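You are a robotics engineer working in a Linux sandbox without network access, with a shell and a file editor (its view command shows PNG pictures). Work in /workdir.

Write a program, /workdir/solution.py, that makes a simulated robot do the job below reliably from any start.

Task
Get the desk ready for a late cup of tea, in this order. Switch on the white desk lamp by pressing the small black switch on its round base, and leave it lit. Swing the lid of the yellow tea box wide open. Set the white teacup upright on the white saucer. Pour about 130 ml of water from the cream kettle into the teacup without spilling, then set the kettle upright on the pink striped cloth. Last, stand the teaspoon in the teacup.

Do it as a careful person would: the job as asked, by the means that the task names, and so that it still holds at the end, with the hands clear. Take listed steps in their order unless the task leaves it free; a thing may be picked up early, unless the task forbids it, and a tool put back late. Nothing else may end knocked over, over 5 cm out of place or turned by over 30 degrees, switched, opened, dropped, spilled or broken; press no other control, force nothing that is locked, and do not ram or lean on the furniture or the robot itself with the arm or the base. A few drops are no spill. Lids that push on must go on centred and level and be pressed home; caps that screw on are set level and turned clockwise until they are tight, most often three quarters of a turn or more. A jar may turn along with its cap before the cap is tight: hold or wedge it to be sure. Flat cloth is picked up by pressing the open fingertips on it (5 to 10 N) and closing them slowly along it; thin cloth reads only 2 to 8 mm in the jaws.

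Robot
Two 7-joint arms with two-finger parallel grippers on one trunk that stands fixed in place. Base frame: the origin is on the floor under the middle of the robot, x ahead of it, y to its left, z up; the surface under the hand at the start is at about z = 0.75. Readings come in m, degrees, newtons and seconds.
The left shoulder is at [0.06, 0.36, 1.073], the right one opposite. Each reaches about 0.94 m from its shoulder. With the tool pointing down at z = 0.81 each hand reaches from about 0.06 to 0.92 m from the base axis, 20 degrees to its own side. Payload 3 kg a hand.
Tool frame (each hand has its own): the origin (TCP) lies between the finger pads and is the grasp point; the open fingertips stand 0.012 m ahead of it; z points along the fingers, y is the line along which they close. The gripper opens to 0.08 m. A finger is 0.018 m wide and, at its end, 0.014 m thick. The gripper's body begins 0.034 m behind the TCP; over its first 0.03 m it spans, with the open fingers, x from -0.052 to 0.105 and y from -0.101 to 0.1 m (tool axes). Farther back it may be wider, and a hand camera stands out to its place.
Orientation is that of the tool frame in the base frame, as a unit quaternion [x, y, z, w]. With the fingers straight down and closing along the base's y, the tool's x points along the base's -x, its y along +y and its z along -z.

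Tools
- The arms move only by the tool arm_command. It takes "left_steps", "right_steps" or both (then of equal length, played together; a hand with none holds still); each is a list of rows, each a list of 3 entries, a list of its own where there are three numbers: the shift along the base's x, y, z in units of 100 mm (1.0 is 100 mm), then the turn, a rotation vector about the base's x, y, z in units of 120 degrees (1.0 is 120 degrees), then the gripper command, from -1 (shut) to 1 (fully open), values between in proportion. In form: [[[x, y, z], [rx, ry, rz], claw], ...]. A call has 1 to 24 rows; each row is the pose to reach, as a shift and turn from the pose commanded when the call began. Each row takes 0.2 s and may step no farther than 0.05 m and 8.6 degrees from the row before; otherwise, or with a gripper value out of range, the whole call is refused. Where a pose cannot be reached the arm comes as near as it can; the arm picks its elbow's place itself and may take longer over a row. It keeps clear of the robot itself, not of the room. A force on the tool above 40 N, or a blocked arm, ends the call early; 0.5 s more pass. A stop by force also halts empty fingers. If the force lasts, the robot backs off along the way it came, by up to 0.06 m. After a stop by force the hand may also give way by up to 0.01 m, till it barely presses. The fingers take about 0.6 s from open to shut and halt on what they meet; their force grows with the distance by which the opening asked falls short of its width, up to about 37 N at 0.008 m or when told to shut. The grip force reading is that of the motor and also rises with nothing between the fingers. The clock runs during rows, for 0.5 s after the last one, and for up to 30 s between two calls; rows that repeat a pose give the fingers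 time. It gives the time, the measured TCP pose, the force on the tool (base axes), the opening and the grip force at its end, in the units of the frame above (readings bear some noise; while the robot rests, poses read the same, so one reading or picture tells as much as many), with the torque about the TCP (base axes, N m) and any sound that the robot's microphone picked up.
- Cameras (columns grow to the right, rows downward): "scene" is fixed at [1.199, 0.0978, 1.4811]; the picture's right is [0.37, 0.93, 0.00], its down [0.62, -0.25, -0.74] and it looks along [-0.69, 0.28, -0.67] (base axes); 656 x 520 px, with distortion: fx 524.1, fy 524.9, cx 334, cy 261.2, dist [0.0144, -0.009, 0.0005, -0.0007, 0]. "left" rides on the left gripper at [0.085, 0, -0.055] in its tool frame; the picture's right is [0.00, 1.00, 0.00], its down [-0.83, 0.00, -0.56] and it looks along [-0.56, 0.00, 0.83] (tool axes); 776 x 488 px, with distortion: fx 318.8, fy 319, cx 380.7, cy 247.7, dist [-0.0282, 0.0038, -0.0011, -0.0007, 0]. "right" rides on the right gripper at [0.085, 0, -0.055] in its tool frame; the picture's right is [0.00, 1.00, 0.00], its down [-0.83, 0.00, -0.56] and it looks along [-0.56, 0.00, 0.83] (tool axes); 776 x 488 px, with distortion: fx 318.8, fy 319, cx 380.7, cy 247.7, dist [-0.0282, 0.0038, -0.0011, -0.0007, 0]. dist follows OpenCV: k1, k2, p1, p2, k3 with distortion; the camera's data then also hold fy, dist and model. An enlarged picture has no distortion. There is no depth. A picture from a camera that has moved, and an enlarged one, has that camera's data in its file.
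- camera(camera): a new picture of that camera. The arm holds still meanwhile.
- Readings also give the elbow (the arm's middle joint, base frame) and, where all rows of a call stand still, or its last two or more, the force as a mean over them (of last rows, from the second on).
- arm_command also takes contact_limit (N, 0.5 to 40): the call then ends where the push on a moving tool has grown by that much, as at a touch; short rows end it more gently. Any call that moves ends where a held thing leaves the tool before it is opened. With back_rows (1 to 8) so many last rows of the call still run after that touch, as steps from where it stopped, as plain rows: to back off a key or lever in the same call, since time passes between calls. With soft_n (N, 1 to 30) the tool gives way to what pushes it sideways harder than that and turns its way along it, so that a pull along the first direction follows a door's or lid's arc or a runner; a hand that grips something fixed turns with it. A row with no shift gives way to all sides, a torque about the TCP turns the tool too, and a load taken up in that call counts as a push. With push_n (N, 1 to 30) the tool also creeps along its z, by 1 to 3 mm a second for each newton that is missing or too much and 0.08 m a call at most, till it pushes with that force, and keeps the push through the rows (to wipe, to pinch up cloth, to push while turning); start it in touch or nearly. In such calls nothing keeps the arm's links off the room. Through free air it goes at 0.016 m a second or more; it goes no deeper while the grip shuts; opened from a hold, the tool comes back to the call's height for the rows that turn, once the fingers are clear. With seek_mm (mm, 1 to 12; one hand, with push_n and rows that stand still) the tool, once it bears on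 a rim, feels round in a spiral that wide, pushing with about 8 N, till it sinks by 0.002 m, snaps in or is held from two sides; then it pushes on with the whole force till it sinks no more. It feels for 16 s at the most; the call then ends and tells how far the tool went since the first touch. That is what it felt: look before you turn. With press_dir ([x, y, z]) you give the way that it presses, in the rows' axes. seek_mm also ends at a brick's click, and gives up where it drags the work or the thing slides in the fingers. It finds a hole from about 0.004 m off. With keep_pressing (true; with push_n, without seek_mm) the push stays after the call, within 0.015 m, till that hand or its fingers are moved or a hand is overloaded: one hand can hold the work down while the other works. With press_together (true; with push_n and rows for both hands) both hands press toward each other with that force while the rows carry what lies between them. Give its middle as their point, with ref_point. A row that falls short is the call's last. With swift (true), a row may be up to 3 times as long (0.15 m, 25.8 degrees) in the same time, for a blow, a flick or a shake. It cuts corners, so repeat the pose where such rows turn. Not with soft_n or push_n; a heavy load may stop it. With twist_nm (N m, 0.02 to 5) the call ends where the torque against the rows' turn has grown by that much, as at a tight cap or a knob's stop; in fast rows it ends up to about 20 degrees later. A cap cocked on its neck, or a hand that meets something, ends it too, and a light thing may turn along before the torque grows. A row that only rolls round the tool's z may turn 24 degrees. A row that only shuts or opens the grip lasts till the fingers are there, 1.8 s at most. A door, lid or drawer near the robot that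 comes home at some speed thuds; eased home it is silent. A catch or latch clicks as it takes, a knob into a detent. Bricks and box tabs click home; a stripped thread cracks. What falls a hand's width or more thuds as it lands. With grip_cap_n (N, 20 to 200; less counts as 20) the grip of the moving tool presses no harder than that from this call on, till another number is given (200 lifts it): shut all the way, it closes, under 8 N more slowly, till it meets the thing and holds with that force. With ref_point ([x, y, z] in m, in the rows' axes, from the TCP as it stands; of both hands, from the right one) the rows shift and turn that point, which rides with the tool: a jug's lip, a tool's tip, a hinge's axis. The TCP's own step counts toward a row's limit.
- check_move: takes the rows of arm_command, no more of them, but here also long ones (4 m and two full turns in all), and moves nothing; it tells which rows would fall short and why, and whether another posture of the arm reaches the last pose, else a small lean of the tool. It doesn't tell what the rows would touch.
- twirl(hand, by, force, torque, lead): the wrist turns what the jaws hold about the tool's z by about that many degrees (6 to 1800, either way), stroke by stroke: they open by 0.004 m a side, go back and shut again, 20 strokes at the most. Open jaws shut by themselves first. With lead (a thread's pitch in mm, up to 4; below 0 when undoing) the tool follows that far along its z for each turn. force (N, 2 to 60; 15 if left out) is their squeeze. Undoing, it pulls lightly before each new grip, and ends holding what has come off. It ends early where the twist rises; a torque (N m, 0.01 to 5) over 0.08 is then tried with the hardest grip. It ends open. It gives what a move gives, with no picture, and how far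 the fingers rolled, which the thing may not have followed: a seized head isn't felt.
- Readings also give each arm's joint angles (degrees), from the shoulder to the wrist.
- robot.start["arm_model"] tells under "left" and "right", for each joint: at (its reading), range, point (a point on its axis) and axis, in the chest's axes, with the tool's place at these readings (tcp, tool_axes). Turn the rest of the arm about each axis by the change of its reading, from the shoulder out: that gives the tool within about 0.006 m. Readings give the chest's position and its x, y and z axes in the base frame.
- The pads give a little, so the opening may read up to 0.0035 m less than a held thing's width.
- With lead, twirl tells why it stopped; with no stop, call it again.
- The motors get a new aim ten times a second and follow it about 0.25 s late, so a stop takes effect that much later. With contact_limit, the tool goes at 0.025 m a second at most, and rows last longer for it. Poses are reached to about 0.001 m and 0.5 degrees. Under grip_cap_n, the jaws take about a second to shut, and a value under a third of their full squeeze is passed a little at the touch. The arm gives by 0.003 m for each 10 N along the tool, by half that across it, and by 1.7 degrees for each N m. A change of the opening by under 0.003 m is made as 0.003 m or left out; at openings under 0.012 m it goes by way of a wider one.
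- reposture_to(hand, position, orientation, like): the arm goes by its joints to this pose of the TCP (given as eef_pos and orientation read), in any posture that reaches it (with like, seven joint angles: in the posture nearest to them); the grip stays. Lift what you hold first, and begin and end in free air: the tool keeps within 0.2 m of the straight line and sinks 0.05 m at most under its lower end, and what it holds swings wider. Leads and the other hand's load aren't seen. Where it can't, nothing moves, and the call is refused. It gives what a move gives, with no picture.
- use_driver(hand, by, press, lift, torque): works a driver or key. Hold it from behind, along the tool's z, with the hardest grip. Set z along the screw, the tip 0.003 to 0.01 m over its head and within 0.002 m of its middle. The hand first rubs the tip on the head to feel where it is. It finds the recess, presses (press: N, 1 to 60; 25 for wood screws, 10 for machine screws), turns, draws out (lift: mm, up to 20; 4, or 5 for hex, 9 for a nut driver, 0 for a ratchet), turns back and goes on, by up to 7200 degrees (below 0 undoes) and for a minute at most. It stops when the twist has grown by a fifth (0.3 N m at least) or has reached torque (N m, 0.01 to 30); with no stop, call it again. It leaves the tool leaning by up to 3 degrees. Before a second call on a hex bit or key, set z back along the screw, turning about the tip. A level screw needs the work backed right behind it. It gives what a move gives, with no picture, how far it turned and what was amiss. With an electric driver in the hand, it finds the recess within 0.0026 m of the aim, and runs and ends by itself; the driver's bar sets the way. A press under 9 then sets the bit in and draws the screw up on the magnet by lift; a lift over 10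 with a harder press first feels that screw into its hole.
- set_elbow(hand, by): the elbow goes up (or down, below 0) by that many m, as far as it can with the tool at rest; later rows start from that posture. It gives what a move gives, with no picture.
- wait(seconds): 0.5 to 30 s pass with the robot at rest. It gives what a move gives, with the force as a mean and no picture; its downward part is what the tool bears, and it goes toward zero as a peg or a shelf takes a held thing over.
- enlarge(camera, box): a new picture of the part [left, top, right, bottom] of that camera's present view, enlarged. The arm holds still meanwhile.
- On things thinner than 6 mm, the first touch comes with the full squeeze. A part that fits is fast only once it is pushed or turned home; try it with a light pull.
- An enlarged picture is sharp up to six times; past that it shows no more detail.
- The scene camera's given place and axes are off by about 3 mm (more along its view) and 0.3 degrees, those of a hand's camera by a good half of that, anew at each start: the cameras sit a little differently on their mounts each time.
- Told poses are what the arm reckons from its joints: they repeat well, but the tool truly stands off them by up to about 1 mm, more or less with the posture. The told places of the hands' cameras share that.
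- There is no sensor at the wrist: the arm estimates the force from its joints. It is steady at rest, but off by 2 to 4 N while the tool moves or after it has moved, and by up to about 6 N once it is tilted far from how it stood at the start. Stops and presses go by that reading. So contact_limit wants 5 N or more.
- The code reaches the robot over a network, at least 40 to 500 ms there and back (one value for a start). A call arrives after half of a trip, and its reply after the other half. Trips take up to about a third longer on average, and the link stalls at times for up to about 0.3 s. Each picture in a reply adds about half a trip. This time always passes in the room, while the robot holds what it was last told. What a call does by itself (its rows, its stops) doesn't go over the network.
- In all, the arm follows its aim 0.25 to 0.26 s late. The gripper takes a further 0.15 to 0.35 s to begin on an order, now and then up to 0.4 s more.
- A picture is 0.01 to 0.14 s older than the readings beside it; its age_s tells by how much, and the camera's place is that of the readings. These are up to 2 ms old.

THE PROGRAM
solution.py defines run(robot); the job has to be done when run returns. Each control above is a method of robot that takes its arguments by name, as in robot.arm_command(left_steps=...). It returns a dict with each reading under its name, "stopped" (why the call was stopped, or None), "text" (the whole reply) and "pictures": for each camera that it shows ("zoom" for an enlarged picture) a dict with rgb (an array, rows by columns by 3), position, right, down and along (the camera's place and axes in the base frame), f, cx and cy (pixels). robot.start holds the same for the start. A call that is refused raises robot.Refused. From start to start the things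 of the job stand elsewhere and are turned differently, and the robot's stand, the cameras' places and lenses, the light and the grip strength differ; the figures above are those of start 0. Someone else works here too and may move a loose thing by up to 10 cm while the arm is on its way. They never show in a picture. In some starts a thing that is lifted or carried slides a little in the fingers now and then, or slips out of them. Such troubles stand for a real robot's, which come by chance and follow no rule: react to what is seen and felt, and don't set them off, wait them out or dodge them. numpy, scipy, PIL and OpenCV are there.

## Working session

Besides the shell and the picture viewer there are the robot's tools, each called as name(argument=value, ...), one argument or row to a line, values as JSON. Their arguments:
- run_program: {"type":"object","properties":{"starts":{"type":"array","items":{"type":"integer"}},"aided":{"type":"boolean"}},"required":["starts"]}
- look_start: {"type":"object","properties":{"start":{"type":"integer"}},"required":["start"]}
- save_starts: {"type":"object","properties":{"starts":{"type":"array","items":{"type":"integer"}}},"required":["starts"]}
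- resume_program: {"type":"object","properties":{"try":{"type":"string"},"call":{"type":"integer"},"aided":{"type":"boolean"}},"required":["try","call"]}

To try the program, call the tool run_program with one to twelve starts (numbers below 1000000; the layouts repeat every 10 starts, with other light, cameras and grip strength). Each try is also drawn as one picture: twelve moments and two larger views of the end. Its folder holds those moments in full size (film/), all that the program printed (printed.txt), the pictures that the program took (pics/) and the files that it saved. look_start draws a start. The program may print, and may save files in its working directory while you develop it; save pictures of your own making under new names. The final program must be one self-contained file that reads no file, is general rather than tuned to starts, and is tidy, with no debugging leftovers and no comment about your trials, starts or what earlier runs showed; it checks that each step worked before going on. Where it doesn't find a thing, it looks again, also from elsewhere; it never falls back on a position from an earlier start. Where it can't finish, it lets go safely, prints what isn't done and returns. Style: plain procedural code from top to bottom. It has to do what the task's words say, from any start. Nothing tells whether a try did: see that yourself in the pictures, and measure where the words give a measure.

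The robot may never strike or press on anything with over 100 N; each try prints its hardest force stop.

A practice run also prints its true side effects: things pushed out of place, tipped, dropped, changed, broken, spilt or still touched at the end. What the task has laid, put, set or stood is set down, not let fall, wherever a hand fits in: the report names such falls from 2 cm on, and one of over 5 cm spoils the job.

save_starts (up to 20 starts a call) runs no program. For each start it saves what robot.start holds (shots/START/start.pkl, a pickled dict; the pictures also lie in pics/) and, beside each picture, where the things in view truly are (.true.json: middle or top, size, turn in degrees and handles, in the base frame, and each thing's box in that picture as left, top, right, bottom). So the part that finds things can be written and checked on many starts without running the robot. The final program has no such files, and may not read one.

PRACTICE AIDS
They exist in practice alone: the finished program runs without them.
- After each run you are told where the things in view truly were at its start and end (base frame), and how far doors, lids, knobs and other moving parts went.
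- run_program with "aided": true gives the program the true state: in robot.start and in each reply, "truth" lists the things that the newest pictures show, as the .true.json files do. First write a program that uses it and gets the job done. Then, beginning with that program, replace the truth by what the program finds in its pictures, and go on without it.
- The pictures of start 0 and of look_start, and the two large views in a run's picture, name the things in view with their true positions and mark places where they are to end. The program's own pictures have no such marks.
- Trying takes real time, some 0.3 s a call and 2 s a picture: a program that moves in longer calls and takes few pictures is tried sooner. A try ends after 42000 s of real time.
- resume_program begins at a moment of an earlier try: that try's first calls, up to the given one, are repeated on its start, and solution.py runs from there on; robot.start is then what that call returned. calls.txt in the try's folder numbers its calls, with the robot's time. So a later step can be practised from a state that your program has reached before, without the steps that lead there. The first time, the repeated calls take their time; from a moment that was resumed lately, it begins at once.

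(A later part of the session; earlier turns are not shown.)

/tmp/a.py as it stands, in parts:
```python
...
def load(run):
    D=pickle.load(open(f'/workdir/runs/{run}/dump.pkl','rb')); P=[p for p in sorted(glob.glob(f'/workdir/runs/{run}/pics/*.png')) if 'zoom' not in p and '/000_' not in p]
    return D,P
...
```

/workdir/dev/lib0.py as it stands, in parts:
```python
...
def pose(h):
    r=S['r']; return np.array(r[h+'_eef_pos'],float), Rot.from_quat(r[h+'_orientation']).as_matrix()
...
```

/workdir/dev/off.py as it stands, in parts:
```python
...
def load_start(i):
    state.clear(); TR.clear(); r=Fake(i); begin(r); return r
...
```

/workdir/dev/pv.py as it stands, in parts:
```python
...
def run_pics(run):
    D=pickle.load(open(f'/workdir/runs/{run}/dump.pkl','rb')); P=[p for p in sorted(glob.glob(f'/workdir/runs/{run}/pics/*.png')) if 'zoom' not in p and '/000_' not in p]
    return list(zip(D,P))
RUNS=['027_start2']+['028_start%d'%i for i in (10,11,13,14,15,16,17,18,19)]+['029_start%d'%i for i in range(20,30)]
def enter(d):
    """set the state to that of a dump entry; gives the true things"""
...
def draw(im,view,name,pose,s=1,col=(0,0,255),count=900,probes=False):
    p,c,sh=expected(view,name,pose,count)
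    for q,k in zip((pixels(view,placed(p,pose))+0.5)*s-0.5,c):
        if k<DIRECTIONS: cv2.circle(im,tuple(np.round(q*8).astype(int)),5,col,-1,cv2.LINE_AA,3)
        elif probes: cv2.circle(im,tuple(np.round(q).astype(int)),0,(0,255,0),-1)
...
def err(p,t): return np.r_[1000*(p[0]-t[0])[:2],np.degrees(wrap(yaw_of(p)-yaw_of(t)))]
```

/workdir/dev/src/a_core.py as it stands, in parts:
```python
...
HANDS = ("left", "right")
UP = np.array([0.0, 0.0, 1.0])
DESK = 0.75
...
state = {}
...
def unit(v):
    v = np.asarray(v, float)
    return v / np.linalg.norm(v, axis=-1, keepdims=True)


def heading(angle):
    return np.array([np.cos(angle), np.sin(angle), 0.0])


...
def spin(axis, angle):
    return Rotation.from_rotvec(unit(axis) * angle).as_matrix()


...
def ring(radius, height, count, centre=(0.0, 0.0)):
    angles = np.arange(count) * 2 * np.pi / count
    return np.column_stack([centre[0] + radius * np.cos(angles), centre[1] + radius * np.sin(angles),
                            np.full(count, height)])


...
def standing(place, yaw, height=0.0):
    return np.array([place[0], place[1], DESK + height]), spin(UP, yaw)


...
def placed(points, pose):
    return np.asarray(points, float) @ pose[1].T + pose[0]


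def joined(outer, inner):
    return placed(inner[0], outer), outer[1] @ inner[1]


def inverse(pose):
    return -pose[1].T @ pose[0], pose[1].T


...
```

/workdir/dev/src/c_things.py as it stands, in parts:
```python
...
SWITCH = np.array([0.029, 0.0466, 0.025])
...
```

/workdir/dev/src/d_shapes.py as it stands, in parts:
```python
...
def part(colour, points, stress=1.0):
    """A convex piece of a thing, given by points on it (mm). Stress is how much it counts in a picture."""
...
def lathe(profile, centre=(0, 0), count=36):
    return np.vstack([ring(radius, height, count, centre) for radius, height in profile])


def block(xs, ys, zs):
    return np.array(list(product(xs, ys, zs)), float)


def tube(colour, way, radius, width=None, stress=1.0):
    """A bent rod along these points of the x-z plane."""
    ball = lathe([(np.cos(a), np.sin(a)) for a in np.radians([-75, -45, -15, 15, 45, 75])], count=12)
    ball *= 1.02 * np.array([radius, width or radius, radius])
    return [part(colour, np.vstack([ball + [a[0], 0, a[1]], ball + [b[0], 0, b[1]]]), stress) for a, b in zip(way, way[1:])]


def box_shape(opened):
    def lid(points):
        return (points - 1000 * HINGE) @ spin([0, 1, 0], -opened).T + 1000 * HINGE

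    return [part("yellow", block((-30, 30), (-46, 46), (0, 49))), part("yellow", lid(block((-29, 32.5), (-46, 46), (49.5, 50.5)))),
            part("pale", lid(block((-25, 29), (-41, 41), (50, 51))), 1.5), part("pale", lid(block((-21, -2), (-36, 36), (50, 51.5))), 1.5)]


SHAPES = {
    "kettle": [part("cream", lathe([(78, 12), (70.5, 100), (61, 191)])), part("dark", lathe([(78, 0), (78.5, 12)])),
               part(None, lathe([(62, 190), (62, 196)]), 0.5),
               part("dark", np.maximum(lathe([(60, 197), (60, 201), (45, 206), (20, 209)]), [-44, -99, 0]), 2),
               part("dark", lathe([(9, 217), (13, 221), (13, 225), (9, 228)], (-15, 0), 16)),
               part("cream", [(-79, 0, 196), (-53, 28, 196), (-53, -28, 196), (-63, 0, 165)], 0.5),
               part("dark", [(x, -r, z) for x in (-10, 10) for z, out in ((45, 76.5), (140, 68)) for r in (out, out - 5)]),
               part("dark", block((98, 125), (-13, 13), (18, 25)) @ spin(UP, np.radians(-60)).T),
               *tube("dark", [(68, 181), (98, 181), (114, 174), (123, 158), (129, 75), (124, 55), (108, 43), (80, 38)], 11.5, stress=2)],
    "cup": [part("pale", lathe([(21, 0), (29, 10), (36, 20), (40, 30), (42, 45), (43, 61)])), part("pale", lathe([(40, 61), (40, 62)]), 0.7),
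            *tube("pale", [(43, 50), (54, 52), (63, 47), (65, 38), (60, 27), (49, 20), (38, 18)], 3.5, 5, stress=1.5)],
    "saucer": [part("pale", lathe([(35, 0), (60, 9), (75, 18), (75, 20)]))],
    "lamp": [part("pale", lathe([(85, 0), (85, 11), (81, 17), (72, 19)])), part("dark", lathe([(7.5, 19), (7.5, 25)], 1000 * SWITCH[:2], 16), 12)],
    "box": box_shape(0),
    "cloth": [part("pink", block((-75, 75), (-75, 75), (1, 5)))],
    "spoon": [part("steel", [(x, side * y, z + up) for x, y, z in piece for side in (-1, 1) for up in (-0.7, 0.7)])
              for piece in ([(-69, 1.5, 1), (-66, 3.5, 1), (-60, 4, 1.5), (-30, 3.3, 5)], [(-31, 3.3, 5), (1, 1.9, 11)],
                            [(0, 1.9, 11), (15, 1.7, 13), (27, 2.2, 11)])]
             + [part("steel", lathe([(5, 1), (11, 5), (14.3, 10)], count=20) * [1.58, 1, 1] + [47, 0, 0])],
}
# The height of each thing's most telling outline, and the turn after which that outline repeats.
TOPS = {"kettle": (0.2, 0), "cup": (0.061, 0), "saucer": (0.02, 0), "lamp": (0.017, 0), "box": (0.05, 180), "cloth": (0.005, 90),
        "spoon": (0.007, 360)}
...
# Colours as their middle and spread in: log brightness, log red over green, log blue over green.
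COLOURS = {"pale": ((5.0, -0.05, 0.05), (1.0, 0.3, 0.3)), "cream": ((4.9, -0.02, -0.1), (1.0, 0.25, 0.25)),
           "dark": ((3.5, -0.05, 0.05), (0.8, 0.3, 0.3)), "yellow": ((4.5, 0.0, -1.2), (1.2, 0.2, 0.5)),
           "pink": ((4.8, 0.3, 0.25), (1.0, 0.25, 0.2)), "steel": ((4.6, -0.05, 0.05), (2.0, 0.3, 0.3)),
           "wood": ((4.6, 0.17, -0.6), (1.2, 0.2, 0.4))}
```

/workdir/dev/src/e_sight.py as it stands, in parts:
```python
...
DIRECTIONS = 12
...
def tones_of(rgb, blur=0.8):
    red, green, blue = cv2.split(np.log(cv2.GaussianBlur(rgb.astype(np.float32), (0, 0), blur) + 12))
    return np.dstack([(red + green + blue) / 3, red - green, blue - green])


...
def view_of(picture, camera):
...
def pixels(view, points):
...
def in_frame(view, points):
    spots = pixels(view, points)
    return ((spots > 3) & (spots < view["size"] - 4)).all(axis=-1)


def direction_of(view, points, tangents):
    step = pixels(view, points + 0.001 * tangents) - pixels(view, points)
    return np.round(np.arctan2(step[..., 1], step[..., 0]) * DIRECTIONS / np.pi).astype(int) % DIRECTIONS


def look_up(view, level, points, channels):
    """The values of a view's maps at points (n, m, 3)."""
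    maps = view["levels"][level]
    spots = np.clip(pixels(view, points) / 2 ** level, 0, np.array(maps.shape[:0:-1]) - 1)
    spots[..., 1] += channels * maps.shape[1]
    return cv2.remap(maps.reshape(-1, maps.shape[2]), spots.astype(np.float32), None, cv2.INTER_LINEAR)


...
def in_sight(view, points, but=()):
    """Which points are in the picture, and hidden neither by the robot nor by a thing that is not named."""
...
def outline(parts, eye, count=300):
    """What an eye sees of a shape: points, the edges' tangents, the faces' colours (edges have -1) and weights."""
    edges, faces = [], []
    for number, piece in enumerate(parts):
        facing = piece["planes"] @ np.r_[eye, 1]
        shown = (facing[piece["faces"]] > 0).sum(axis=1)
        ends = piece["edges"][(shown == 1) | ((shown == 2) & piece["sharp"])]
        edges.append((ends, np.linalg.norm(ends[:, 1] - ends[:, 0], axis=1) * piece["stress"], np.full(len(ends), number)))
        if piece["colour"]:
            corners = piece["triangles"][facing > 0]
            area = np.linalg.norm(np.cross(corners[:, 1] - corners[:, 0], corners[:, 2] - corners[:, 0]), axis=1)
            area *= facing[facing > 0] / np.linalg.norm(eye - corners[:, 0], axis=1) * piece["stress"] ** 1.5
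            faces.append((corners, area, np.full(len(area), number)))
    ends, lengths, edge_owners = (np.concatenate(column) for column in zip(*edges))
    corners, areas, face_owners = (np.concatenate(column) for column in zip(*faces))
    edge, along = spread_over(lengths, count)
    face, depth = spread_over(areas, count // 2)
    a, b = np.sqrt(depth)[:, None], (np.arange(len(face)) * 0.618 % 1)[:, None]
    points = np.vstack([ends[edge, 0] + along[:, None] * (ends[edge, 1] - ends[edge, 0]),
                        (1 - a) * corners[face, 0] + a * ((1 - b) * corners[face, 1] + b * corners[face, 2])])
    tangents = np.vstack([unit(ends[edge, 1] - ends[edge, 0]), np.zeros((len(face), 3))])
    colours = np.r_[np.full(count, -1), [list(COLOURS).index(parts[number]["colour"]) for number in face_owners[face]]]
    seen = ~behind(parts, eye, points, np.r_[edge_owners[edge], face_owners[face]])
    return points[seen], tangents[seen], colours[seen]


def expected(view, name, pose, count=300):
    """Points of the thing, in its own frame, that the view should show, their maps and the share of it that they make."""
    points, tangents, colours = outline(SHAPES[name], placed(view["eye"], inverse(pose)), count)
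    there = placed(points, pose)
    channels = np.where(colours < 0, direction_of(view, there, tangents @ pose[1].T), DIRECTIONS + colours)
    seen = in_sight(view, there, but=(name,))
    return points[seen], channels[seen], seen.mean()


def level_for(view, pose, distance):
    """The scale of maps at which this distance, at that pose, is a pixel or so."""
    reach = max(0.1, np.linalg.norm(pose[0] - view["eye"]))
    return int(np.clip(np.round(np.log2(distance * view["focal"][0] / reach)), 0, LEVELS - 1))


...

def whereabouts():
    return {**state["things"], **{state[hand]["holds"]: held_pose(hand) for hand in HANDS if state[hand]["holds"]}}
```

View /workdir/view/a.png

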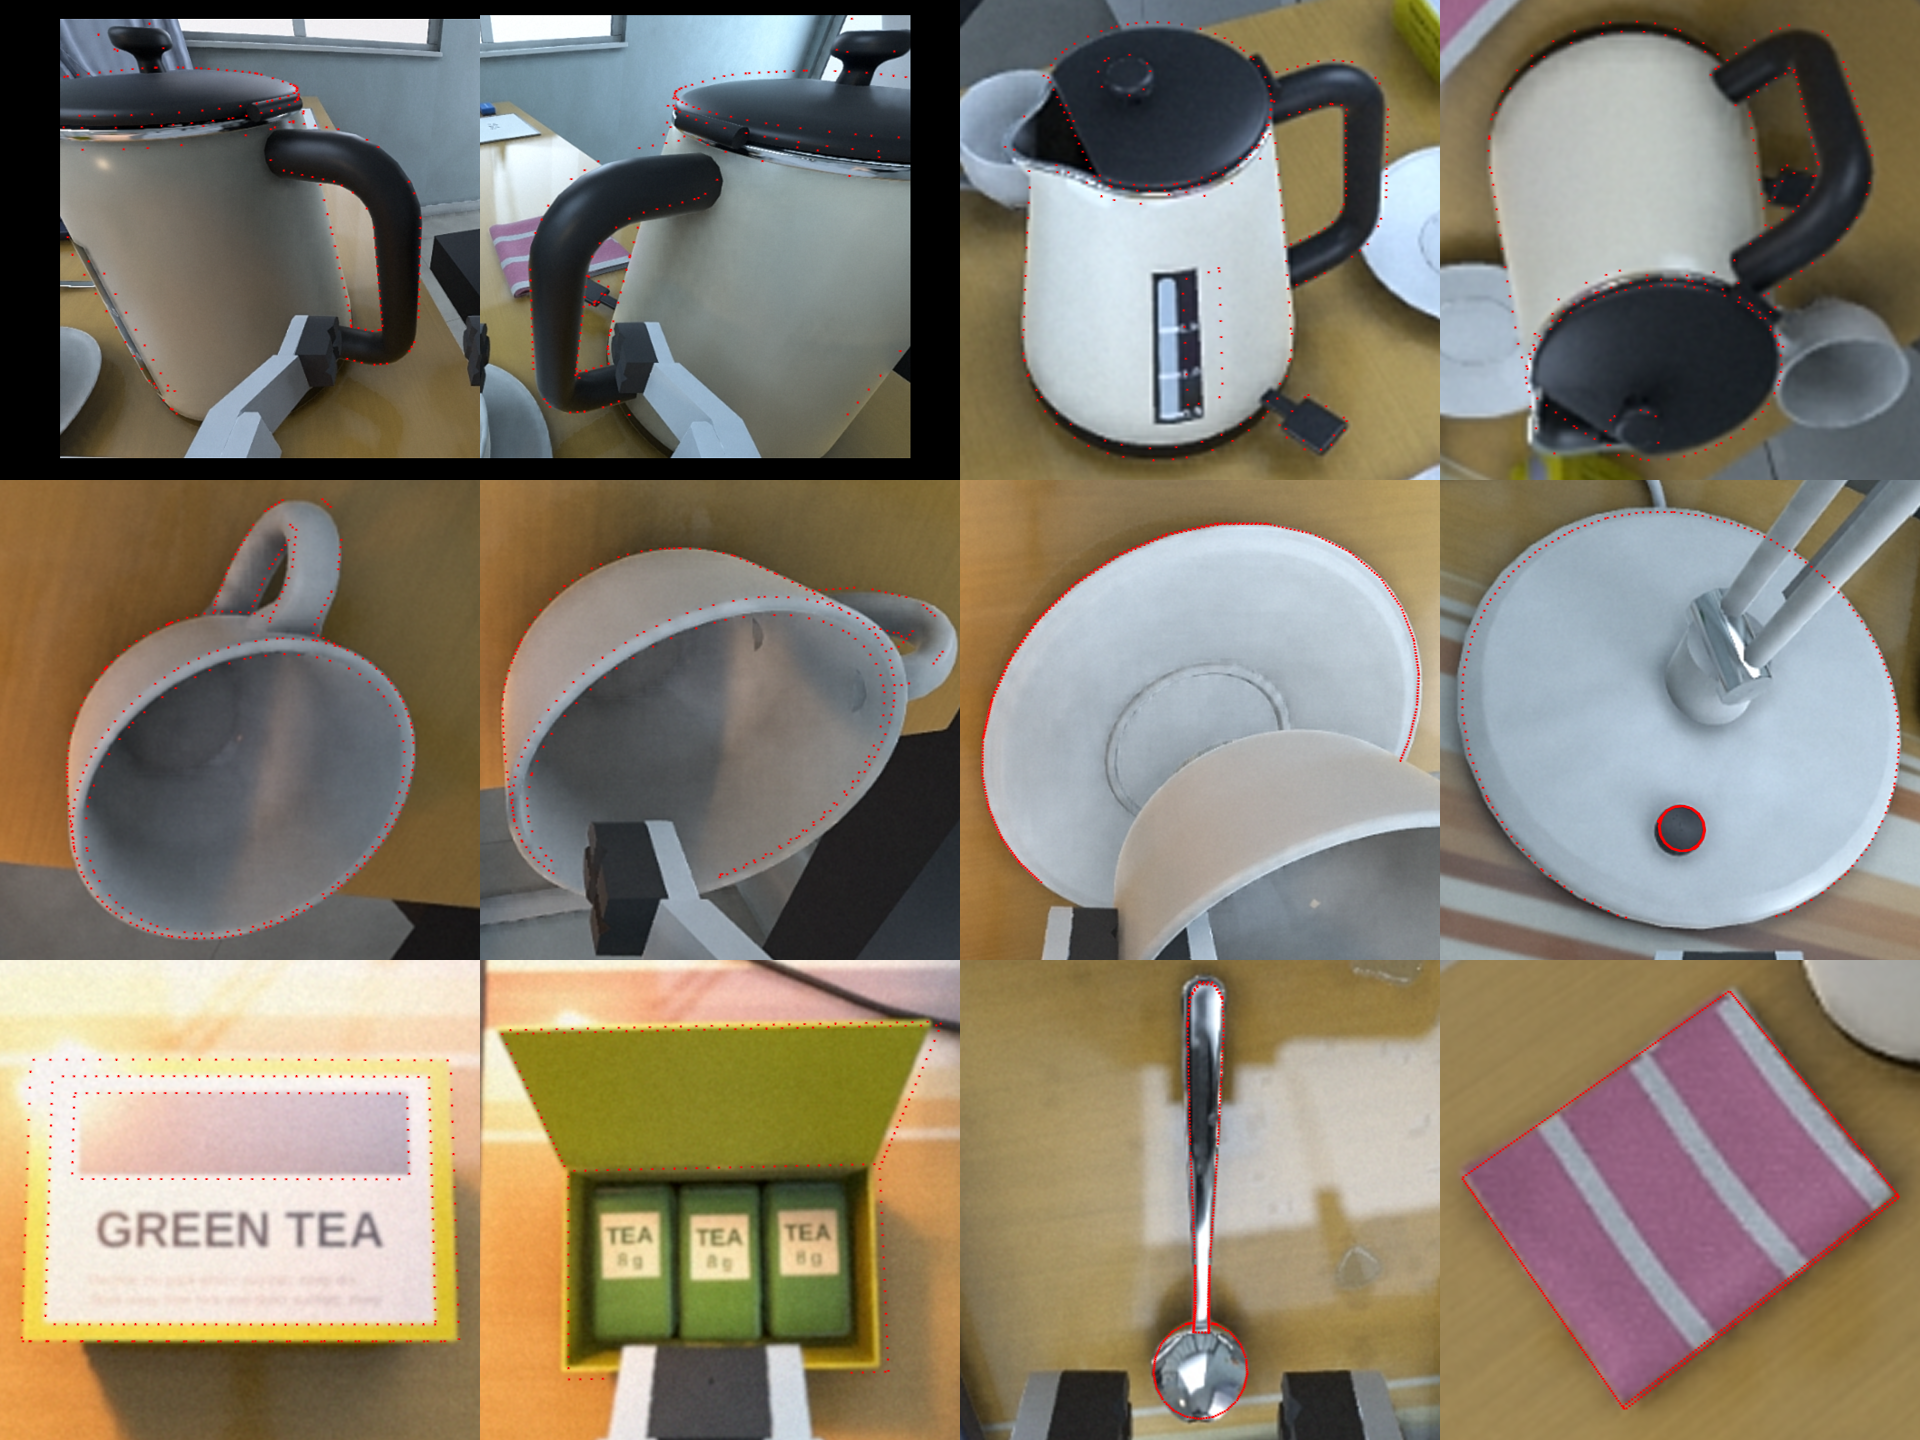

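```bash
cd /workdir && free -g | head -2; cat > dev/calib.py <<'E'
import sys
exec(open('/workdir/dev/pv.py').read())
name=sys.argv[1]
def kettle(p):
    g=np.radians(p['gaz']); 
    return [part("cream", lathe([(p['r0'], p['zb']), (p['r1'], 60),(p['r2'], 125), (p['r3'], p['zr'])])), part("dark", lathe([(p['rb'], 1), (p['rb'], p['zb'])])),
        part(None, lathe([(p['rc'], p['zr']), (p['rc'], p['zc'])]), 0.5),
        part("dark", np.maximum(lathe([(p['rl'], p['zl0']), (p['rl'], p['zl1']), (45, p['zl2']), (20, p['zl3'])]), [p['cut'], -99, 0]), 2),
        part("dark", lathe([(p['rk']-3, p['zk0']), (p['rk'], p['zk0']+2), (p['rk'], p['zk1']-2), (p['rk']-3, p['zk1'])], (p['xk'], 0), 16)),
        part("cream", [(p['xs'], 0, 196), (-53, p['ys'], 196), (-53, -p['ys'], 196), (-63, 0, p['zs'])], 0.5),
        part("dark", np.array([(x, -r, z) for x in (-p['gw'], p['gw']) for z, out in ((p['gz0'], p['gr0']), (p['gz1'], p['gr1'])) for r in (out, out - 5)])@spin(UP,g).T),
        part("dark", block((p['p0'], p['p1']), (-p['pw'], p['pw']), (18, 25)) @ spin(UP, np.radians(-60)).T),
        *tube("dark", [(p['hx%d'%i],p['hz%d'%i]) for i in range(8)], p['hr'], p['hw'], stress=2)]
def cup(p):
    return [part("pale", lathe([(21, 0), (p['r1'], 10), (p['r2'], 20), (p['r3'], 30), (p['r4'], 45), (p['r5'], p['z5'])])), part("pale", lathe([(p['ri'], p['z5']), (p['ri'], p['z5']+0.7)]), 0.7),
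        *tube("pale", [(p['hx%d'%i],p['hz%d'%i]) for i in range(7)], p['hr'], p['hw'], stress=1.5)]
def saucer(p): return [part("pale", lathe([(35, 0), (p['r'], p['z']-1.5), (p['r'], p['z'])]))]
def lamp(p): return [part("pale", lathe([(p['r0'], 1), (p['r1'], p['z1']), (p['r2'], 17), (65, 19)])), part("dark", lathe([(p['rs'], p['zs0']), (p['rs'], p['zs1'])], np.array([29,46.6])*p['d']/55, 16), 12)]
def box(p): return [part("yellow", block((-p['x'], p['x']), (-p['y'], p['y']), (0, 49))), part("yellow", (block((p['l0'], p['l1']), (-p['ly'], p['ly']), (49.5, 50.5)))),
            part("pale", (block((p['a0'], p['a1']), (-p['ay'], p['ay']), (50, 51))), 1.5), part("pale", (block((p['b0'], p['b1']), (-p['by'], p['by']), (50, 51.5))), 1.5)]
def spoon(p): return [part("steel", [(x, side * y, z + up) for x, y, z in piece for side in (-1, 1) for up in (-0.7, 0.7)])
              for piece in ([(p['x0'], 2, 1), (p['x0']+3, p['w0'], 1), (-58, p['w1'], 1.5), (-30, p['w2'], 5)], [(-31, p['w2'], 5), (1, p['w3'], 11)],
                            [(0, p['w3'], 11), (15, p['w4'], 13), (27, p['w5'], 11)])] + [part("steel", lathe([(5, 1), (11, 5), (14.3, 10)], count=20) * [p['bl']/14.3, p['bw']/14.3, 1] + [p['bx'], 0, 0])]
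def cloth(p): return [part("pink", block((-p['x'], p['x']), (-p['y'], p['y']), (1, p['z'])))]
P={'kettle':dict(r0=78,zb=12,r1=74.5,r2=68,r3=61,zr=191,rb=77,rc=62,zc=196,rl=60,zl0=197,zl1=200,zl2=204,zl3=207,cut=-44,rk=13,zk0=219,zk1=227,xk=-15,xs=-79,ys=26,zs=165,gw=10,gz0=42,gz1=140,gr0=77,gr1=68,gaz=-8,p0=100,p1=125,pw=13,hr=11.5,hw=11.5,
   **{k:v for i,(x,z) in enumerate([(68, 181), (98, 181), (114, 174), (123, 158), (129, 75), (124, 55), (108, 43), (80, 38)]) for k,v in (('hx%d'%i,x),('hz%d'%i,z))}),
 'cup':dict(r1=29,r2=36,r3=40,r4=42,r5=43,z5=61,ri=40,hr=3.5,hw=5,**{k:v for i,(x,z) in enumerate([(43, 50), (54, 52), (63, 47), (65, 38), (60, 27), (49, 20), (38, 18)]) for k,v in (('hx%d'%i,x),('hz%d'%i,z))}),
 'saucer':dict(r=75,z=19),'lamp':dict(r0=85,r1=85,z1=11,r2=81,rs=7.5,zs0=18,zs1=24,d=55),'box':dict(x=30,y=46,l0=-29,l1=32.5,ly=46,a0=-25,a1=29,ay=41,b0=-21,b1=-2,by=36),
 'spoon':dict(x0=-69,w0=4,w1=4.5,w2=3.5,w3=2.2,w4=2,w5=2.4,bl=22.6,bw=14.3,bx=47),'cloth':dict(x=75,y=75,z=5)}[name]
build=globals()[name]; V=[]; rng=np.random.default_rng(1)
for run in RUNS:
    load_start(int(run.split('start')[1])); L=run_pics(run)
    close=[x for x in L if x[0]['tag']=='close '+name][:2 if name!='kettle' else 4]
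    far=[x for x in L[:3] if x[0]['cam']=='scene' or np.linalg.norm(np.array(x[0]['position'])-state['things'][name][0])<0.8]
    pick=[close[i] for i in rng.permutation(len(close))[:2]]+[far[rng.integers(len(far))]]
    for d,p in pick:
        T=enter(d)
        if any(d['arms'][h]['holds']==name for h in HANDS): continue
        v=view_of(load(p),d['cam']); del v['tones']
        V.append(dict(v=v,true=T[name],pose=T[name],things=whereabouts()))
for h in HANDS: state[h]['holds']=None
def score(P,level):
    SHAPES[name]=build(P); s=0
    for x in V:
        state['things']=x['things']; v=x['v']; pts,ch,sh=expected(v,name,x['pose'],400); e=ch<DIRECTIONS
        if e.sum()>10: s+=look_up(v,level+(v['camera']!='scene' and np.linalg.norm(v['eye']-x['pose'][0])<0.33)*(level>0),placed(pts[e],x['pose'])[None],ch[e])[0].mean()
    return s/len(V)
for sweep,(level,step) in enumerate([(1,1.5),(1,1),(0,0.7),(0,0.5),(0,0.3)]):
    SHAPES[name]=build(P)
    for x in V:
        state['things']=x['things']; x['pose']=fit([x['v']],name,x['true'],np.array([.003,.003,.0015,.003,.003,.03]),rounds=12)
    E=np.array([joined(inverse(x['true']),x['pose'])[0]*1000 for x in V]); Y=np.array([err(x['pose'],x['true'])[2] for x in V])
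    cur=score(P,level)
    for k in P:
        for sgn in (1,-1):
            moved=False
            for _ in range(4):
                Q=dict(P); Q[k]=round(P[k]+sgn*step,2); s=score(Q,level)
                if s>cur+2e-4: P,cur,moved=Q,s,True
                else: break
            if moved: break
    print(name,len(V),'sweep',sweep,'%.3f'%cur,'bias',np.median(E,axis=0).round(1),round(np.median(Y),1),'sd',E.std(axis=0).round(1),flush=True)
print(P)
E
(python3 dev/calib.py kettle > /tmp/c1.txt 2>&1 &) ; for n in cup saucer lamp box spoon cloth; do timeout 300 python3 dev/calib.py $n 2>&1 | tail -2; done; cat /tmp/c1.txt
```

```text
               total        used        free      shared  buff/cache   available
Mem:               3           0           3           0           0           3
cup 59 sweep 4 0.503 bias [0.2 0.5 1.7] -0.1 sd [2.6 2.8 1.7]
{'r1': 30.7, 'r2': 36.3, 'r3': 40, 'r4': 41.7, 'r5': 43.5, 'z5': 60.5, 'ri': 41.5, 'hr': 5.0, 'hw': 6, 'hx0': 44.0, 'hz0': 51.5, 'hx1': 54, 'hz1': 52, 'hx2': 60.0, 'hz2': 47, 'hx3': 63.5, 'hz3': 40.0, 'hx4': 59.5, 'hz4': 28.7, 'hx5': 47.5, 'hz5': 21.5, 'hx6': 35.0, 'hz6': 18}
saucer 58 sweep 4 0.779 bias [-0.5 -0.2  0.8] 0.0 sd [2.  2.5 1.6]
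{'r': 75, 'z': 19}
lamp 40 sweep 4 0.642 bias [-0.6 -0.1  0.4] -0.3 sd [2.6 2.5 1.7]
{'r0': 85, 'r1': 85, 'z1': 12, 'r2': 81, 'rs': 7.5, 'zs0': 16.5, 'zs1': 22.2, 'd': 55}
box 40 sweep 4 0.449 bias [-0.2  0.4 -0.1] -0.1 sd [2.5 3.1 1.7]
{'x': 27.8, 'y': 43.6, 'l0': -26.6, 'l1': 32.0, 'ly': 41.7, 'a0': -27.5, 'a1': 30.5, 'ay': 42.5, 'b0': -25.5, 'b1': -3.5, 'by': 33.3}
spoon 49 sweep 4 0.284 bias [ 0.2 -0.4 -0.1] 0.0 sd [2.3 2.6 0.8]
{'x0': -67.5, 'w0': 4, 'w1': 4.5, 'w2': 2.8, 'w3': -0.5, 'w4': 0.0, 'w5': 0.1, 'bl': 22.1, 'bw': 14.3, 'bx': 47}
cloth 20 sweep 4 0.699 bias [-2.1 -1.   0. ] -0.1 sd [2.4 2.7 1.1]
{'x': 75.3, 'y': 76, 'z': 2.3}
```

```bash
cd /workdir && pkill -f calib.py; python3 - <<'E'
p='dev/calib.py'; s=open(p).read()
s=s.replace("del v['tones']","del v['tones']; v['levels']=[np.uint8(np.clip(m*127+128,0,255)) for m in v['levels']]")
s=s.replace("build=globals()[name]","_lu=look_up\ndef look_up(*a): return (_lu(*a)-128.0)/127\nbuild=globals()[name]")
open(p,'w').write(s)
E
timeout 560 python3 dev/calib.py kettle 2>&1 | tail -7
```

```text
kettle 56 sweep 0 0.464 bias [-1.5  0.1 -0.3] -0.1 sd [2.5 2.2 1.5]
kettle 56 sweep 1 0.488 bias [-1.  -0.1 -0. ] -0.2 sd [2.5 2.3 1.3]
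kettle 56 sweep 2 0.380 bias [-1.3 -0.3  0.3] 0.0 sd [2.4 2.3 1.6]
kettle 56 sweep 3 0.391 bias [-1.1 -0.2  0.3] 0.0 sd [2.4 2.3 1.6]
kettle 56 sweep 4 0.391 bias [-1.1 -0.2  0.2] -0.0 sd [2.4 2.3 1.6]
{'r0': 79.5, 'zb': 15.6, 'r1': 75.0, 'r2': 68, 'r3': 62, 'zr': 190.0, 'rb': 77, 'rc': 61.7, 'zc': 196, 'rl': 60, 'zl0': 195.5, 'zl1': 200, 'zl2': 204.3, 'zl3': 207, 'cut': -44.7, 'rk': 12.1, 'zk0': 218.3, 'zk1': 226.5, 'xk': -13.0, 'xs': -80, 'ys': 26, 'zs': 165, 'gw': 10, 'gz0': 42, 'gz1': 140, 'gr0': 75.3, 'gr1': 66.5, 'gaz': -10, 'p0': 100, 'p1': 125, 'pw': 12.3, 'hr': 11.5, 'hw': 10.8, 'hx0': 67.3, 'hz0': 176.3, 'hx1': 96, 'hz1': 180.3, 'hx2': 113.3, 'hz2': 174, 'hx3': 123, 'hz3': 157.5, 'hx4': 127.2, 'hz4': 74.7, 'hx5': 124.7, 'hz5': 55, 'hx6': 108.8, 'hz6': 43, 'hx7': 80, 'hz7': 36.3}
```

```bash
cd /workdir && python3 - <<'E'
p='dev/src/d_shapes.py'; s=open(p).read()
a=s.index('SHAPES = {'); b=s.index('# The height of each')
s=s[:a]+'''SHAPES = {
    "kettle": [part("cream", lathe([(79.5, 15), (75, 60), (68, 125), (62, 190)])), part("dark", lathe([(77, 1), (77, 15)])),
               part(None, lathe([(61.7, 190), (61.7, 196)]), 0.5),
               part("dark", np.maximum(lathe([(60, 195.5), (60, 200), (45, 204), (20, 207)]), [-44.5, -99, 0]), 2),
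               part("dark", lathe([(9, 218), (12, 220), (12, 224.5), (9, 226.5)], (-13, 0), 16)),
               part("cream", [(-80, 0, 196), (-53, 26, 196), (-53, -26, 196), (-63, 0, 165)], 0.5),
               part("dark", np.vstack([block((-10, 10), (-77.5, -72), (42,)), block((-10, 10), (-68, -62), (140,))]) @ spin(UP, 0.175)),
               part("dark", block((100, 125), (-12.5, 12.5), (18, 25)) @ spin(UP, np.radians(60))),
               *tube("dark", [(67, 176.5), (96, 180), (113, 174), (123, 157.5), (127, 75), (124.5, 55), (109, 43), (80, 36.5)], 11.5, 11, 2)],
    "cup": [part("pale", lathe([(21, 0), (30.5, 10), (36.3, 20), (40, 30), (42, 45), (43.4, 61.3)])),
            part("pale", lathe([(40.5, 61), (40.5, 62)]), 0.7),
            *tube("pale", [(44, 51), (54, 52), (61, 47), (63.5, 40), (59.5, 29), (48, 21.5), (36, 18)], 4.5, 5.7, 1.5)],
    "saucer": [part("pale", lathe([(35, 0), (75, 18), (75, 19.5)]))],
    "lamp": [part("pale", lathe([(85, 1), (85, 12), (81, 17), (65, 19)])), part("dark", lathe([(7.5, 17), (7.5, 22.5)], 1000 * SWITCH[:2], 16), 12)],
    "box": box_shape(0),
    "cloth": [part("pink", block((-75, 75), (-75, 75), (1, 3)))],
    "spoon": [part("steel", [(x, side * y, z + up) for x, y, z in piece for side in (-1, 1) for up in (-0.7, 0.7)])
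              for piece in ([(-69, 2, 1), (-66, 4, 1), (-58, 4.5, 1.5), (-30, 3.3, 5)], [(-31, 3.3, 5), (1, 2.1, 11)],
                            [(0, 2.1, 11), (15, 1.9, 13), (27, 2.3, 11)])]
             + [part("steel", lathe([(5, 1), (11, 5), (14.3, 10)], count=20) * [1.55, 1, 1] + [47, 0, 0])],
}
'''+s[b:]
s=s.replace("def tube(colour, way, radius, width=None, stress=1.0):","def tube(colour, way, radius, width, stress):").replace("width or radius","width")
s=s.replace("block((-30, 30), (-46, 46), (0, 49))), part(\"yellow\", lid(block((-29, 32.5), (-46, 46)","block((-30, 30), (-45, 45), (0, 49))), part(\"yellow\", lid(block((-29, 32.2), (-45.5, 45.5)")
open(p,'w').write(s)
E
cat > /tmp/t.py <<'E'
exec(open('/workdir/dev/pv.py').read())
from collections import defaultdict
S=defaultdict(list); rng=np.random.default_rng(0); names=list(COLOURS)
for run in RUNS:
    load_start(int(run.split('start')[1])); L=run_pics(run)
    for i in list(range(3))+list(rng.permutation(len(L))[:14]):
        d,p=L[i]; T=enter(d); v=view_of(load(p),d['cam'])
        for n in SHAPES:
            if n not in T or any(d['arms'][h]['holds']==n for h in HANDS) or np.linalg.norm(T[n][0]-v['eye'])>(1.3 if d['cam']=='scene' else 0.8): continue
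            if expected(v,n,T[n])[2]<0.4: continue
            f=fit([v],n,T[n],np.array([.004,.004,0,0,0,.02]),rounds=6); pts,ch,sh=expected(v,n,f)
            q=np.round(pixels(v,placed(pts,f))).astype(int); t=v['tones'][q[:,1],q[:,0]]
            for c in set(ch[ch>=DIRECTIONS]): S[n,names[c-DIRECTIONS]].append(t[ch==c][::max(1,(ch==c).sum()//20)])
        if 'spoon' in T:
            pts=placed(ring(0.03,0,8),T['spoon']); pts=pts[in_sight(v,pts)]; q=np.round(pixels(v,pts)).astype(int); S['desk','wood'].append(v['tones'][q[:,1],q[:,0]])
        pts=placed(ring(0.06,0,8),T['box']); pts=pts[in_sight(v,pts)]; q=np.round(pixels(v,pts)).astype(int); S['by box','wood'].append(v['tones'][q[:,1],q[:,0]])
S={k:np.vstack(v) for k,v in S.items()}; pickle.dump(S,open('/tmp/cols.pkl','wb'))
np.set_printoptions(precision=2)
for k,t in S.items(): print(k,len(t),*[np.percentile(t[:,i],[3,20,50,80,97]) for i in range(3)])
E
timeout 570 python3 /tmp/t.py
```

```text
('kettle', 'cream') 4450 [4.51 4.9  5.13 5.26 5.4 ] [-0.09 -0.06 -0.04 -0.01  0.05] [-0.15 -0.07 -0.04 -0.01  0.02]
('kettle', 'dark') 4001 [3.52 3.76 3.96 4.25 4.86] [-0.17 -0.14 -0.11 -0.04  0.1 ] [-0.26  0.01  0.09  0.12  0.15]
('cup', 'pale') 3272 [4.38 4.72 4.95 5.13 5.31] [-0.15 -0.11 -0.08 -0.03  0.14] [-0.16  0.01  0.05  0.08  0.11]
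('saucer', 'pale') 3902 [4.6  4.92 5.17 5.32 5.45] [-0.14 -0.12 -0.09 -0.06 -0.  ] [-0.07  0.04  0.06  0.08  0.11]
('lamp', 'pale') 2138 [4.95 5.15 5.28 5.4  5.55] [-0.15 -0.12 -0.09  0.01  0.09] [-0.13 -0.01  0.06  0.09  0.11]
('lamp', 'dark') 2939 [4.02 4.25 4.47 4.71 4.99] [-0.19 -0.13  0.03  0.16  0.22] [-0.17 -0.09  0.03  0.11  0.16]
('box', 'pale') 1499 [4.84 5.05 5.22 5.41 5.54] [-0.17 -0.15  0.    0.11  0.23] [-0.78 -0.13  0.    0.16  0.23]
('box', 'yellow') 2779 [3.93 4.3  4.61 4.94 5.35] [-0.17 -0.05  0.03  0.19  0.34] [-2.01 -1.49 -0.96 -0.43  0.07]
('cloth', 'pink') 3287 [4.55 4.89 5.   5.13 5.29] [-0.1   0.    0.27  0.33  0.37] [-0.12  0.1   0.22  0.26  0.29]
('spoon', 'steel') 3549 [4.43 4.72 4.93 5.19 5.5 ] [-0.14 -0.1  -0.06 -0.02  0.04] [-0.15 -0.05  0.01  0.06  0.09]
('desk', 'wood') 1870 [4.47 4.77 4.9  5.1  5.34] [-0.1  -0.01  0.08  0.12  0.15] [-0.49 -0.42 -0.27 -0.05  0.07]
('by box', 'wood') 1233 [4.33 4.49 4.7  5.06 5.36] [0.01 0.1  0.17 0.31 0.41] [-0.89 -0.66 -0.47 -0.36 -0.21]
```

```bash
cd /workdir && python3 - <<'E'
p='dev/src/d_shapes.py'; s=open(p).read()
a=s.index('COLOURS = {')
s=s[:a]+'''COLOURS = {"pale": ((5.1, -0.05, 0.05), (0.9, 0.27, 0.25)), "cream": ((5.1, -0.02, -0.06), (0.8, 0.22, 0.2)),
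           "dark": ((3.7, -0.05, 0.08), (0.92, 0.35, 0.3)), "yellow": ((4.6, 0.02, -1.15), (1.5, 0.25, 0.6)),
           "pink": ((5.0, 0.3, 0.24), (0.9, 0.2, 0.17)), "steel": ((4.9, -0.06, 0.03), (1.5, 0.22, 0.22)),
           "wood": ((4.8, 0.17, -0.55), (1.2, 0.28, 0.42))}
'''
open(p,'w').write(s)
p='dev/src/e_sight.py'; s=open(p).read()
s=s.replace("red - green, blue - green])","red - green, np.maximum(blue - green, -1.3)])")
s=s.replace('''def whereabouts():''','''def seeds(views, name, count):
    """The places on the desk where the views come nearest to showing the top of the thing."""
    (height, period), cell, margin = TOPS[name], 0.004, 36
    plane = np.stack(np.meshgrid(np.arange(0, 1.25, cell), np.arange(-0.95, 0.95, cell), DESK + height, indexing="ij"), axis=-1)[:, :, 0]
    maps = np.zeros((DIRECTIONS + len(COLOURS), *plane.shape[:2]), np.float32)
    for view in views:
        seen = in_frame(view, plane) & (unit(view["eye"] - plane)[..., 2] > 0.35)
        if not seen.any():
            continue
        cells = plane[seen]
        level = level_for(view, cells[np.argsort(np.linalg.norm(cells - view["eye"], axis=1))[len(cells) // 4]], cell)
        spots = pixels(view, cells)
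        along_x, along_y = (pixels(view, cells + 0.001 * axis) - spots for axis in np.eye(3)[:2])
        values = view["levels"][level][:, *np.minimum(np.round(spots / 2 ** level), (view["size"] - 1) // 2 ** level).astype(int).T[::-1]]
        for number, (x, y, _) in enumerate(heading(k * np.pi / DIRECTIONS) for k in range(DIRECTIONS)):
            maps[number][seen] += values[direction_of(x * along_x + y * along_y), np.arange(len(cells))]
        maps[DIRECTIONS:, seen] += values[DIRECTIONS:] - 0.6
    points, tangents, colours = outline(SHAPES[name], 5 * UP, 160 if period else 400)
    top = np.abs(points[:, 2] - height) < 0.012
    yaws, scores = np.radians(np.arange(0, period or 1, 7.5)), []
    for turn in (spin(UP, yaw) for yaw in yaws):
        channels = np.where(colours < 0, direction_of(tangents @ turn.T), DIRECTIONS + colours)[top]
        offsets = margin + np.round(points[top] @ turn.T / cell).astype(int)
        scores.append(sum(maps[k, i:i - 2 * margin, j:j - 2 * margin] for k, (i, j, _) in zip(channels, offsets)))
    score, which = np.max(scores, axis=0), np.argmax(scores, axis=0)
    peaks = np.argwhere(score == cv2.dilate(score, np.ones((11, 11))))
    return [standing(plane[i + margin, j + margin], yaws[which[i, j]]) for i, j in peaks[np.argsort(-score[tuple(peaks.T)])[:count]]]


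def whereabouts():''')
s=s.replace('''def direction_of(view, points, tangents):
    step = pixels(view, points + 0.001 * tangents) - pixels(view, points)
    return np.round(np.arctan2(step[..., 1], step[..., 0])''','''def direction_of(steps):
    return np.round(np.arctan2(steps[..., 1], steps[..., 0])''')
s=s.replace('''    channels = np.where(colours < 0, direction_of(view, there, tangents @ pose[1].T), DIRECTIONS + colours)''','''    steps = pixels(view, there + 0.001 * tangents @ pose[1].T) - pixels(view, there)
    channels = np.where(colours < 0, direction_of(steps), DIRECTIONS + colours)''')
s=s.replace('''def level_for(view, pose, distance):
    """The scale of maps at which this distance, at that pose, is a pixel or so."""
    reach = max(0.1, np.linalg.norm(pose[0] - view["eye"]))''','''def level_for(view, place, distance):
    """The scale of maps at which this distance, at that place, is a pixel or so."""
    reach = max(0.1, np.linalg.norm(place - view["eye"]))''')
open(p,'w').write(s)
E
python3 --version; cat > /tmp/t.py <<'E'
exec(open('/workdir/dev/pv.py').read())
from collections import defaultdict
R=defaultdict(list)
for run in RUNS[::2]+RUNS[1::4]:
    load_start(int(run.split('start')[1])); L=run_pics(run)[:3]; V=[]
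    for d,p in L: T=enter(d); V.append(view_of(load(p),d['cam']))
    for n in SHAPES:
        for key,vs in (('all',V),('scene',V[:1])):
            t0=time.time(); S=seeds(vs,n,12); dt=time.time()-t0
            e=[np.linalg.norm((s[0]-T[n][0])[:2]) for s in S]; k=[i for i,x in enumerate(e) if x<0.022]
            R[n,key].append(k[0] if k else 99)
    print(run,round(dt,2),end='; ')
print()
for k,v in R.items(): print(k,v)
E
timeout 570 python3 /tmp/t.py
```

```text
Python 3.13.15
027_start2 0.42; 028_start11 0.4; 028_start14 0.37; 028_start16 0.4; 028_start18 0.33; 029_start20 0.29; 029_start22 0.28; 029_start24 0.28; 029_start26 0.28; 029_start28 0.28; 028_start10 0.28; 028_start15 0.3; 028_start19 0.28; 029_start23 0.28; 029_start27 0.28; 
('kettle', 'all') [0, 0, 0, 0, 0, 0, 0, 0, 0, 0, 0, 0, 0, 0, 0]
('kettle', 'scene') [0, 0, 0, 0, 0, 0, 0, 0, 0, 0, 0, 0, 0, 0, 0]
('cup', 'all') [0, 0, 0, 0, 0, 0, 0, 0, 0, 0, 0, 0, 0, 0, 0]
('cup', 'scene') [0, 0, 0, 0, 0, 0, 0, 0, 0, 0, 0, 0, 0, 0, 0]
('saucer', 'all') [0, 0, 0, 0, 0, 0, 0, 0, 0, 0, 0, 0, 0, 0, 0]
('saucer', 'scene') [0, 0, 0, 0, 0, 0, 0, 0, 0, 0, 0, 0, 0, 0, 0]
('lamp', 'all') [0, 0, 0, 0, 0, 4, 0, 1, 0, 2, 0, 0, 0, 0, 0]
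('lamp', 'scene') [99, 4, 0, 0, 99, 0, 0, 99, 0, 0, 1, 2, 0, 2, 0]
('box', 'all') [0, 0, 0, 0, 0, 0, 0, 0, 0, 0, 0, 0, 0, 0, 0]
('box', 'scene') [2, 0, 0, 1, 0, 0, 0, 0, 0, 0, 0, 4, 0, 0, 0]
('cloth', 'all') [0, 0, 0, 0, 0, 0, 0, 0, 0, 0, 0, 0, 0, 0, 0]
('cloth', 'scene') [0, 0, 9, 0, 0, 0, 0, 0, 0, 0, 0, 0, 0, 0, 0]
('spoon', 'all') [4, 99, 99, 99, 99, 99, 99, 99, 99, 99, 9, 99, 99, 99, 99]
('spoon', 'scene') [11, 99, 99, 99, 99, 6, 99, 99, 99, 99, 6, 8, 99, 99, 0]
```

```bash
cd /workdir && python3 - <<'E'
p='dev/src/d_shapes.py'; s=open(p).read()
s=s.replace('''count=20) * [1.55, 1, 1] + [47, 0, 0])],''','''count=20) * [1.55, 1, 1] + [47, 0, 0]),
                part("wood", block((-72, 72), (-14, 14), (-1, 0)), 0.6)],''').replace('"lamp": (0.017, 0)','"lamp": (0.017, 360)')
open(p,'w').write(s)
p='dev/src/e_sight.py'; s=open(p).read()
s=s.replace('''        ends = piece["edges"][(shown == 1) | ((shown == 2) & piece["sharp"])]''','''        ends = piece["edges"][((shown == 1) | ((shown == 2) & piece["sharp"])) & (piece["colour"] != "wood")]''')
s=s.replace('''        values = view["levels"][level][:, *np.minimum(np.round(spots / 2 ** level), (view["size"] - 1) // 2 ** level).astype(int).T[::-1]]''','''        columns, rows = np.minimum(np.round(spots / 2 ** level), (view["size"] - 1) // 2 ** level).astype(int).T
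        values = view["levels"][level][:, rows, columns]''')
open(p,'w').write(s)
E
sed -i "s/for n in SHAPES:/for n in ('lamp','spoon'):/" /tmp/t.py; timeout 570 python3 /tmp/t.py | tail -4
```

```text
('lamp', 'all') [0, 0, 0, 0, 0, 1, 0, 0, 0, 0, 0, 0, 0, 0, 0]
('lamp', 'scene') [0, 0, 0, 0, 0, 0, 0, 0, 0, 0, 0, 0, 0, 0, 0]
('spoon', 'all') [0, 11, 99, 0, 1, 99, 9, 3, 2, 99, 5, 3, 9, 9, 2]
('spoon', 'scene') [0, 0, 99, 2, 0, 0, 1, 1, 0, 0, 0, 2, 0, 99, 0]
```

```bash
cd /workdir && cat > /tmp/t.py <<'E'
exec(open('/workdir/dev/pv.py').read())
ims=[]
for run in ('028_start14','029_start20','029_start23'):
    load_start(int(run.split('start')[1])); L=run_pics(run)[:3]; V=[]
    for d,p in L: T=enter(d); V.append(view_of(load(p),d['cam']))
    v=V[0]; pic=load(L[0][1]); im=pic['rgb'][:,:,::-1].copy()
    for s in seeds(V[:1],'spoon',8): draw(im,v,'spoon',s,count=100)
    m=v['levels'][1]; e=np.clip(m[:DIRECTIONS].max(0),0,1)
    c=np.dstack([m[DIRECTIONS+5],e,m[DIRECTIONS+6]]); c=cv2.resize(np.uint8(c*255),im.shape[1::-1])
    ims.append(np.vstack([im,c]))
cv2.imwrite('view/a.png',np.hstack(ims))
E
python3 /tmp/t.py
```

```text
(no output)
```

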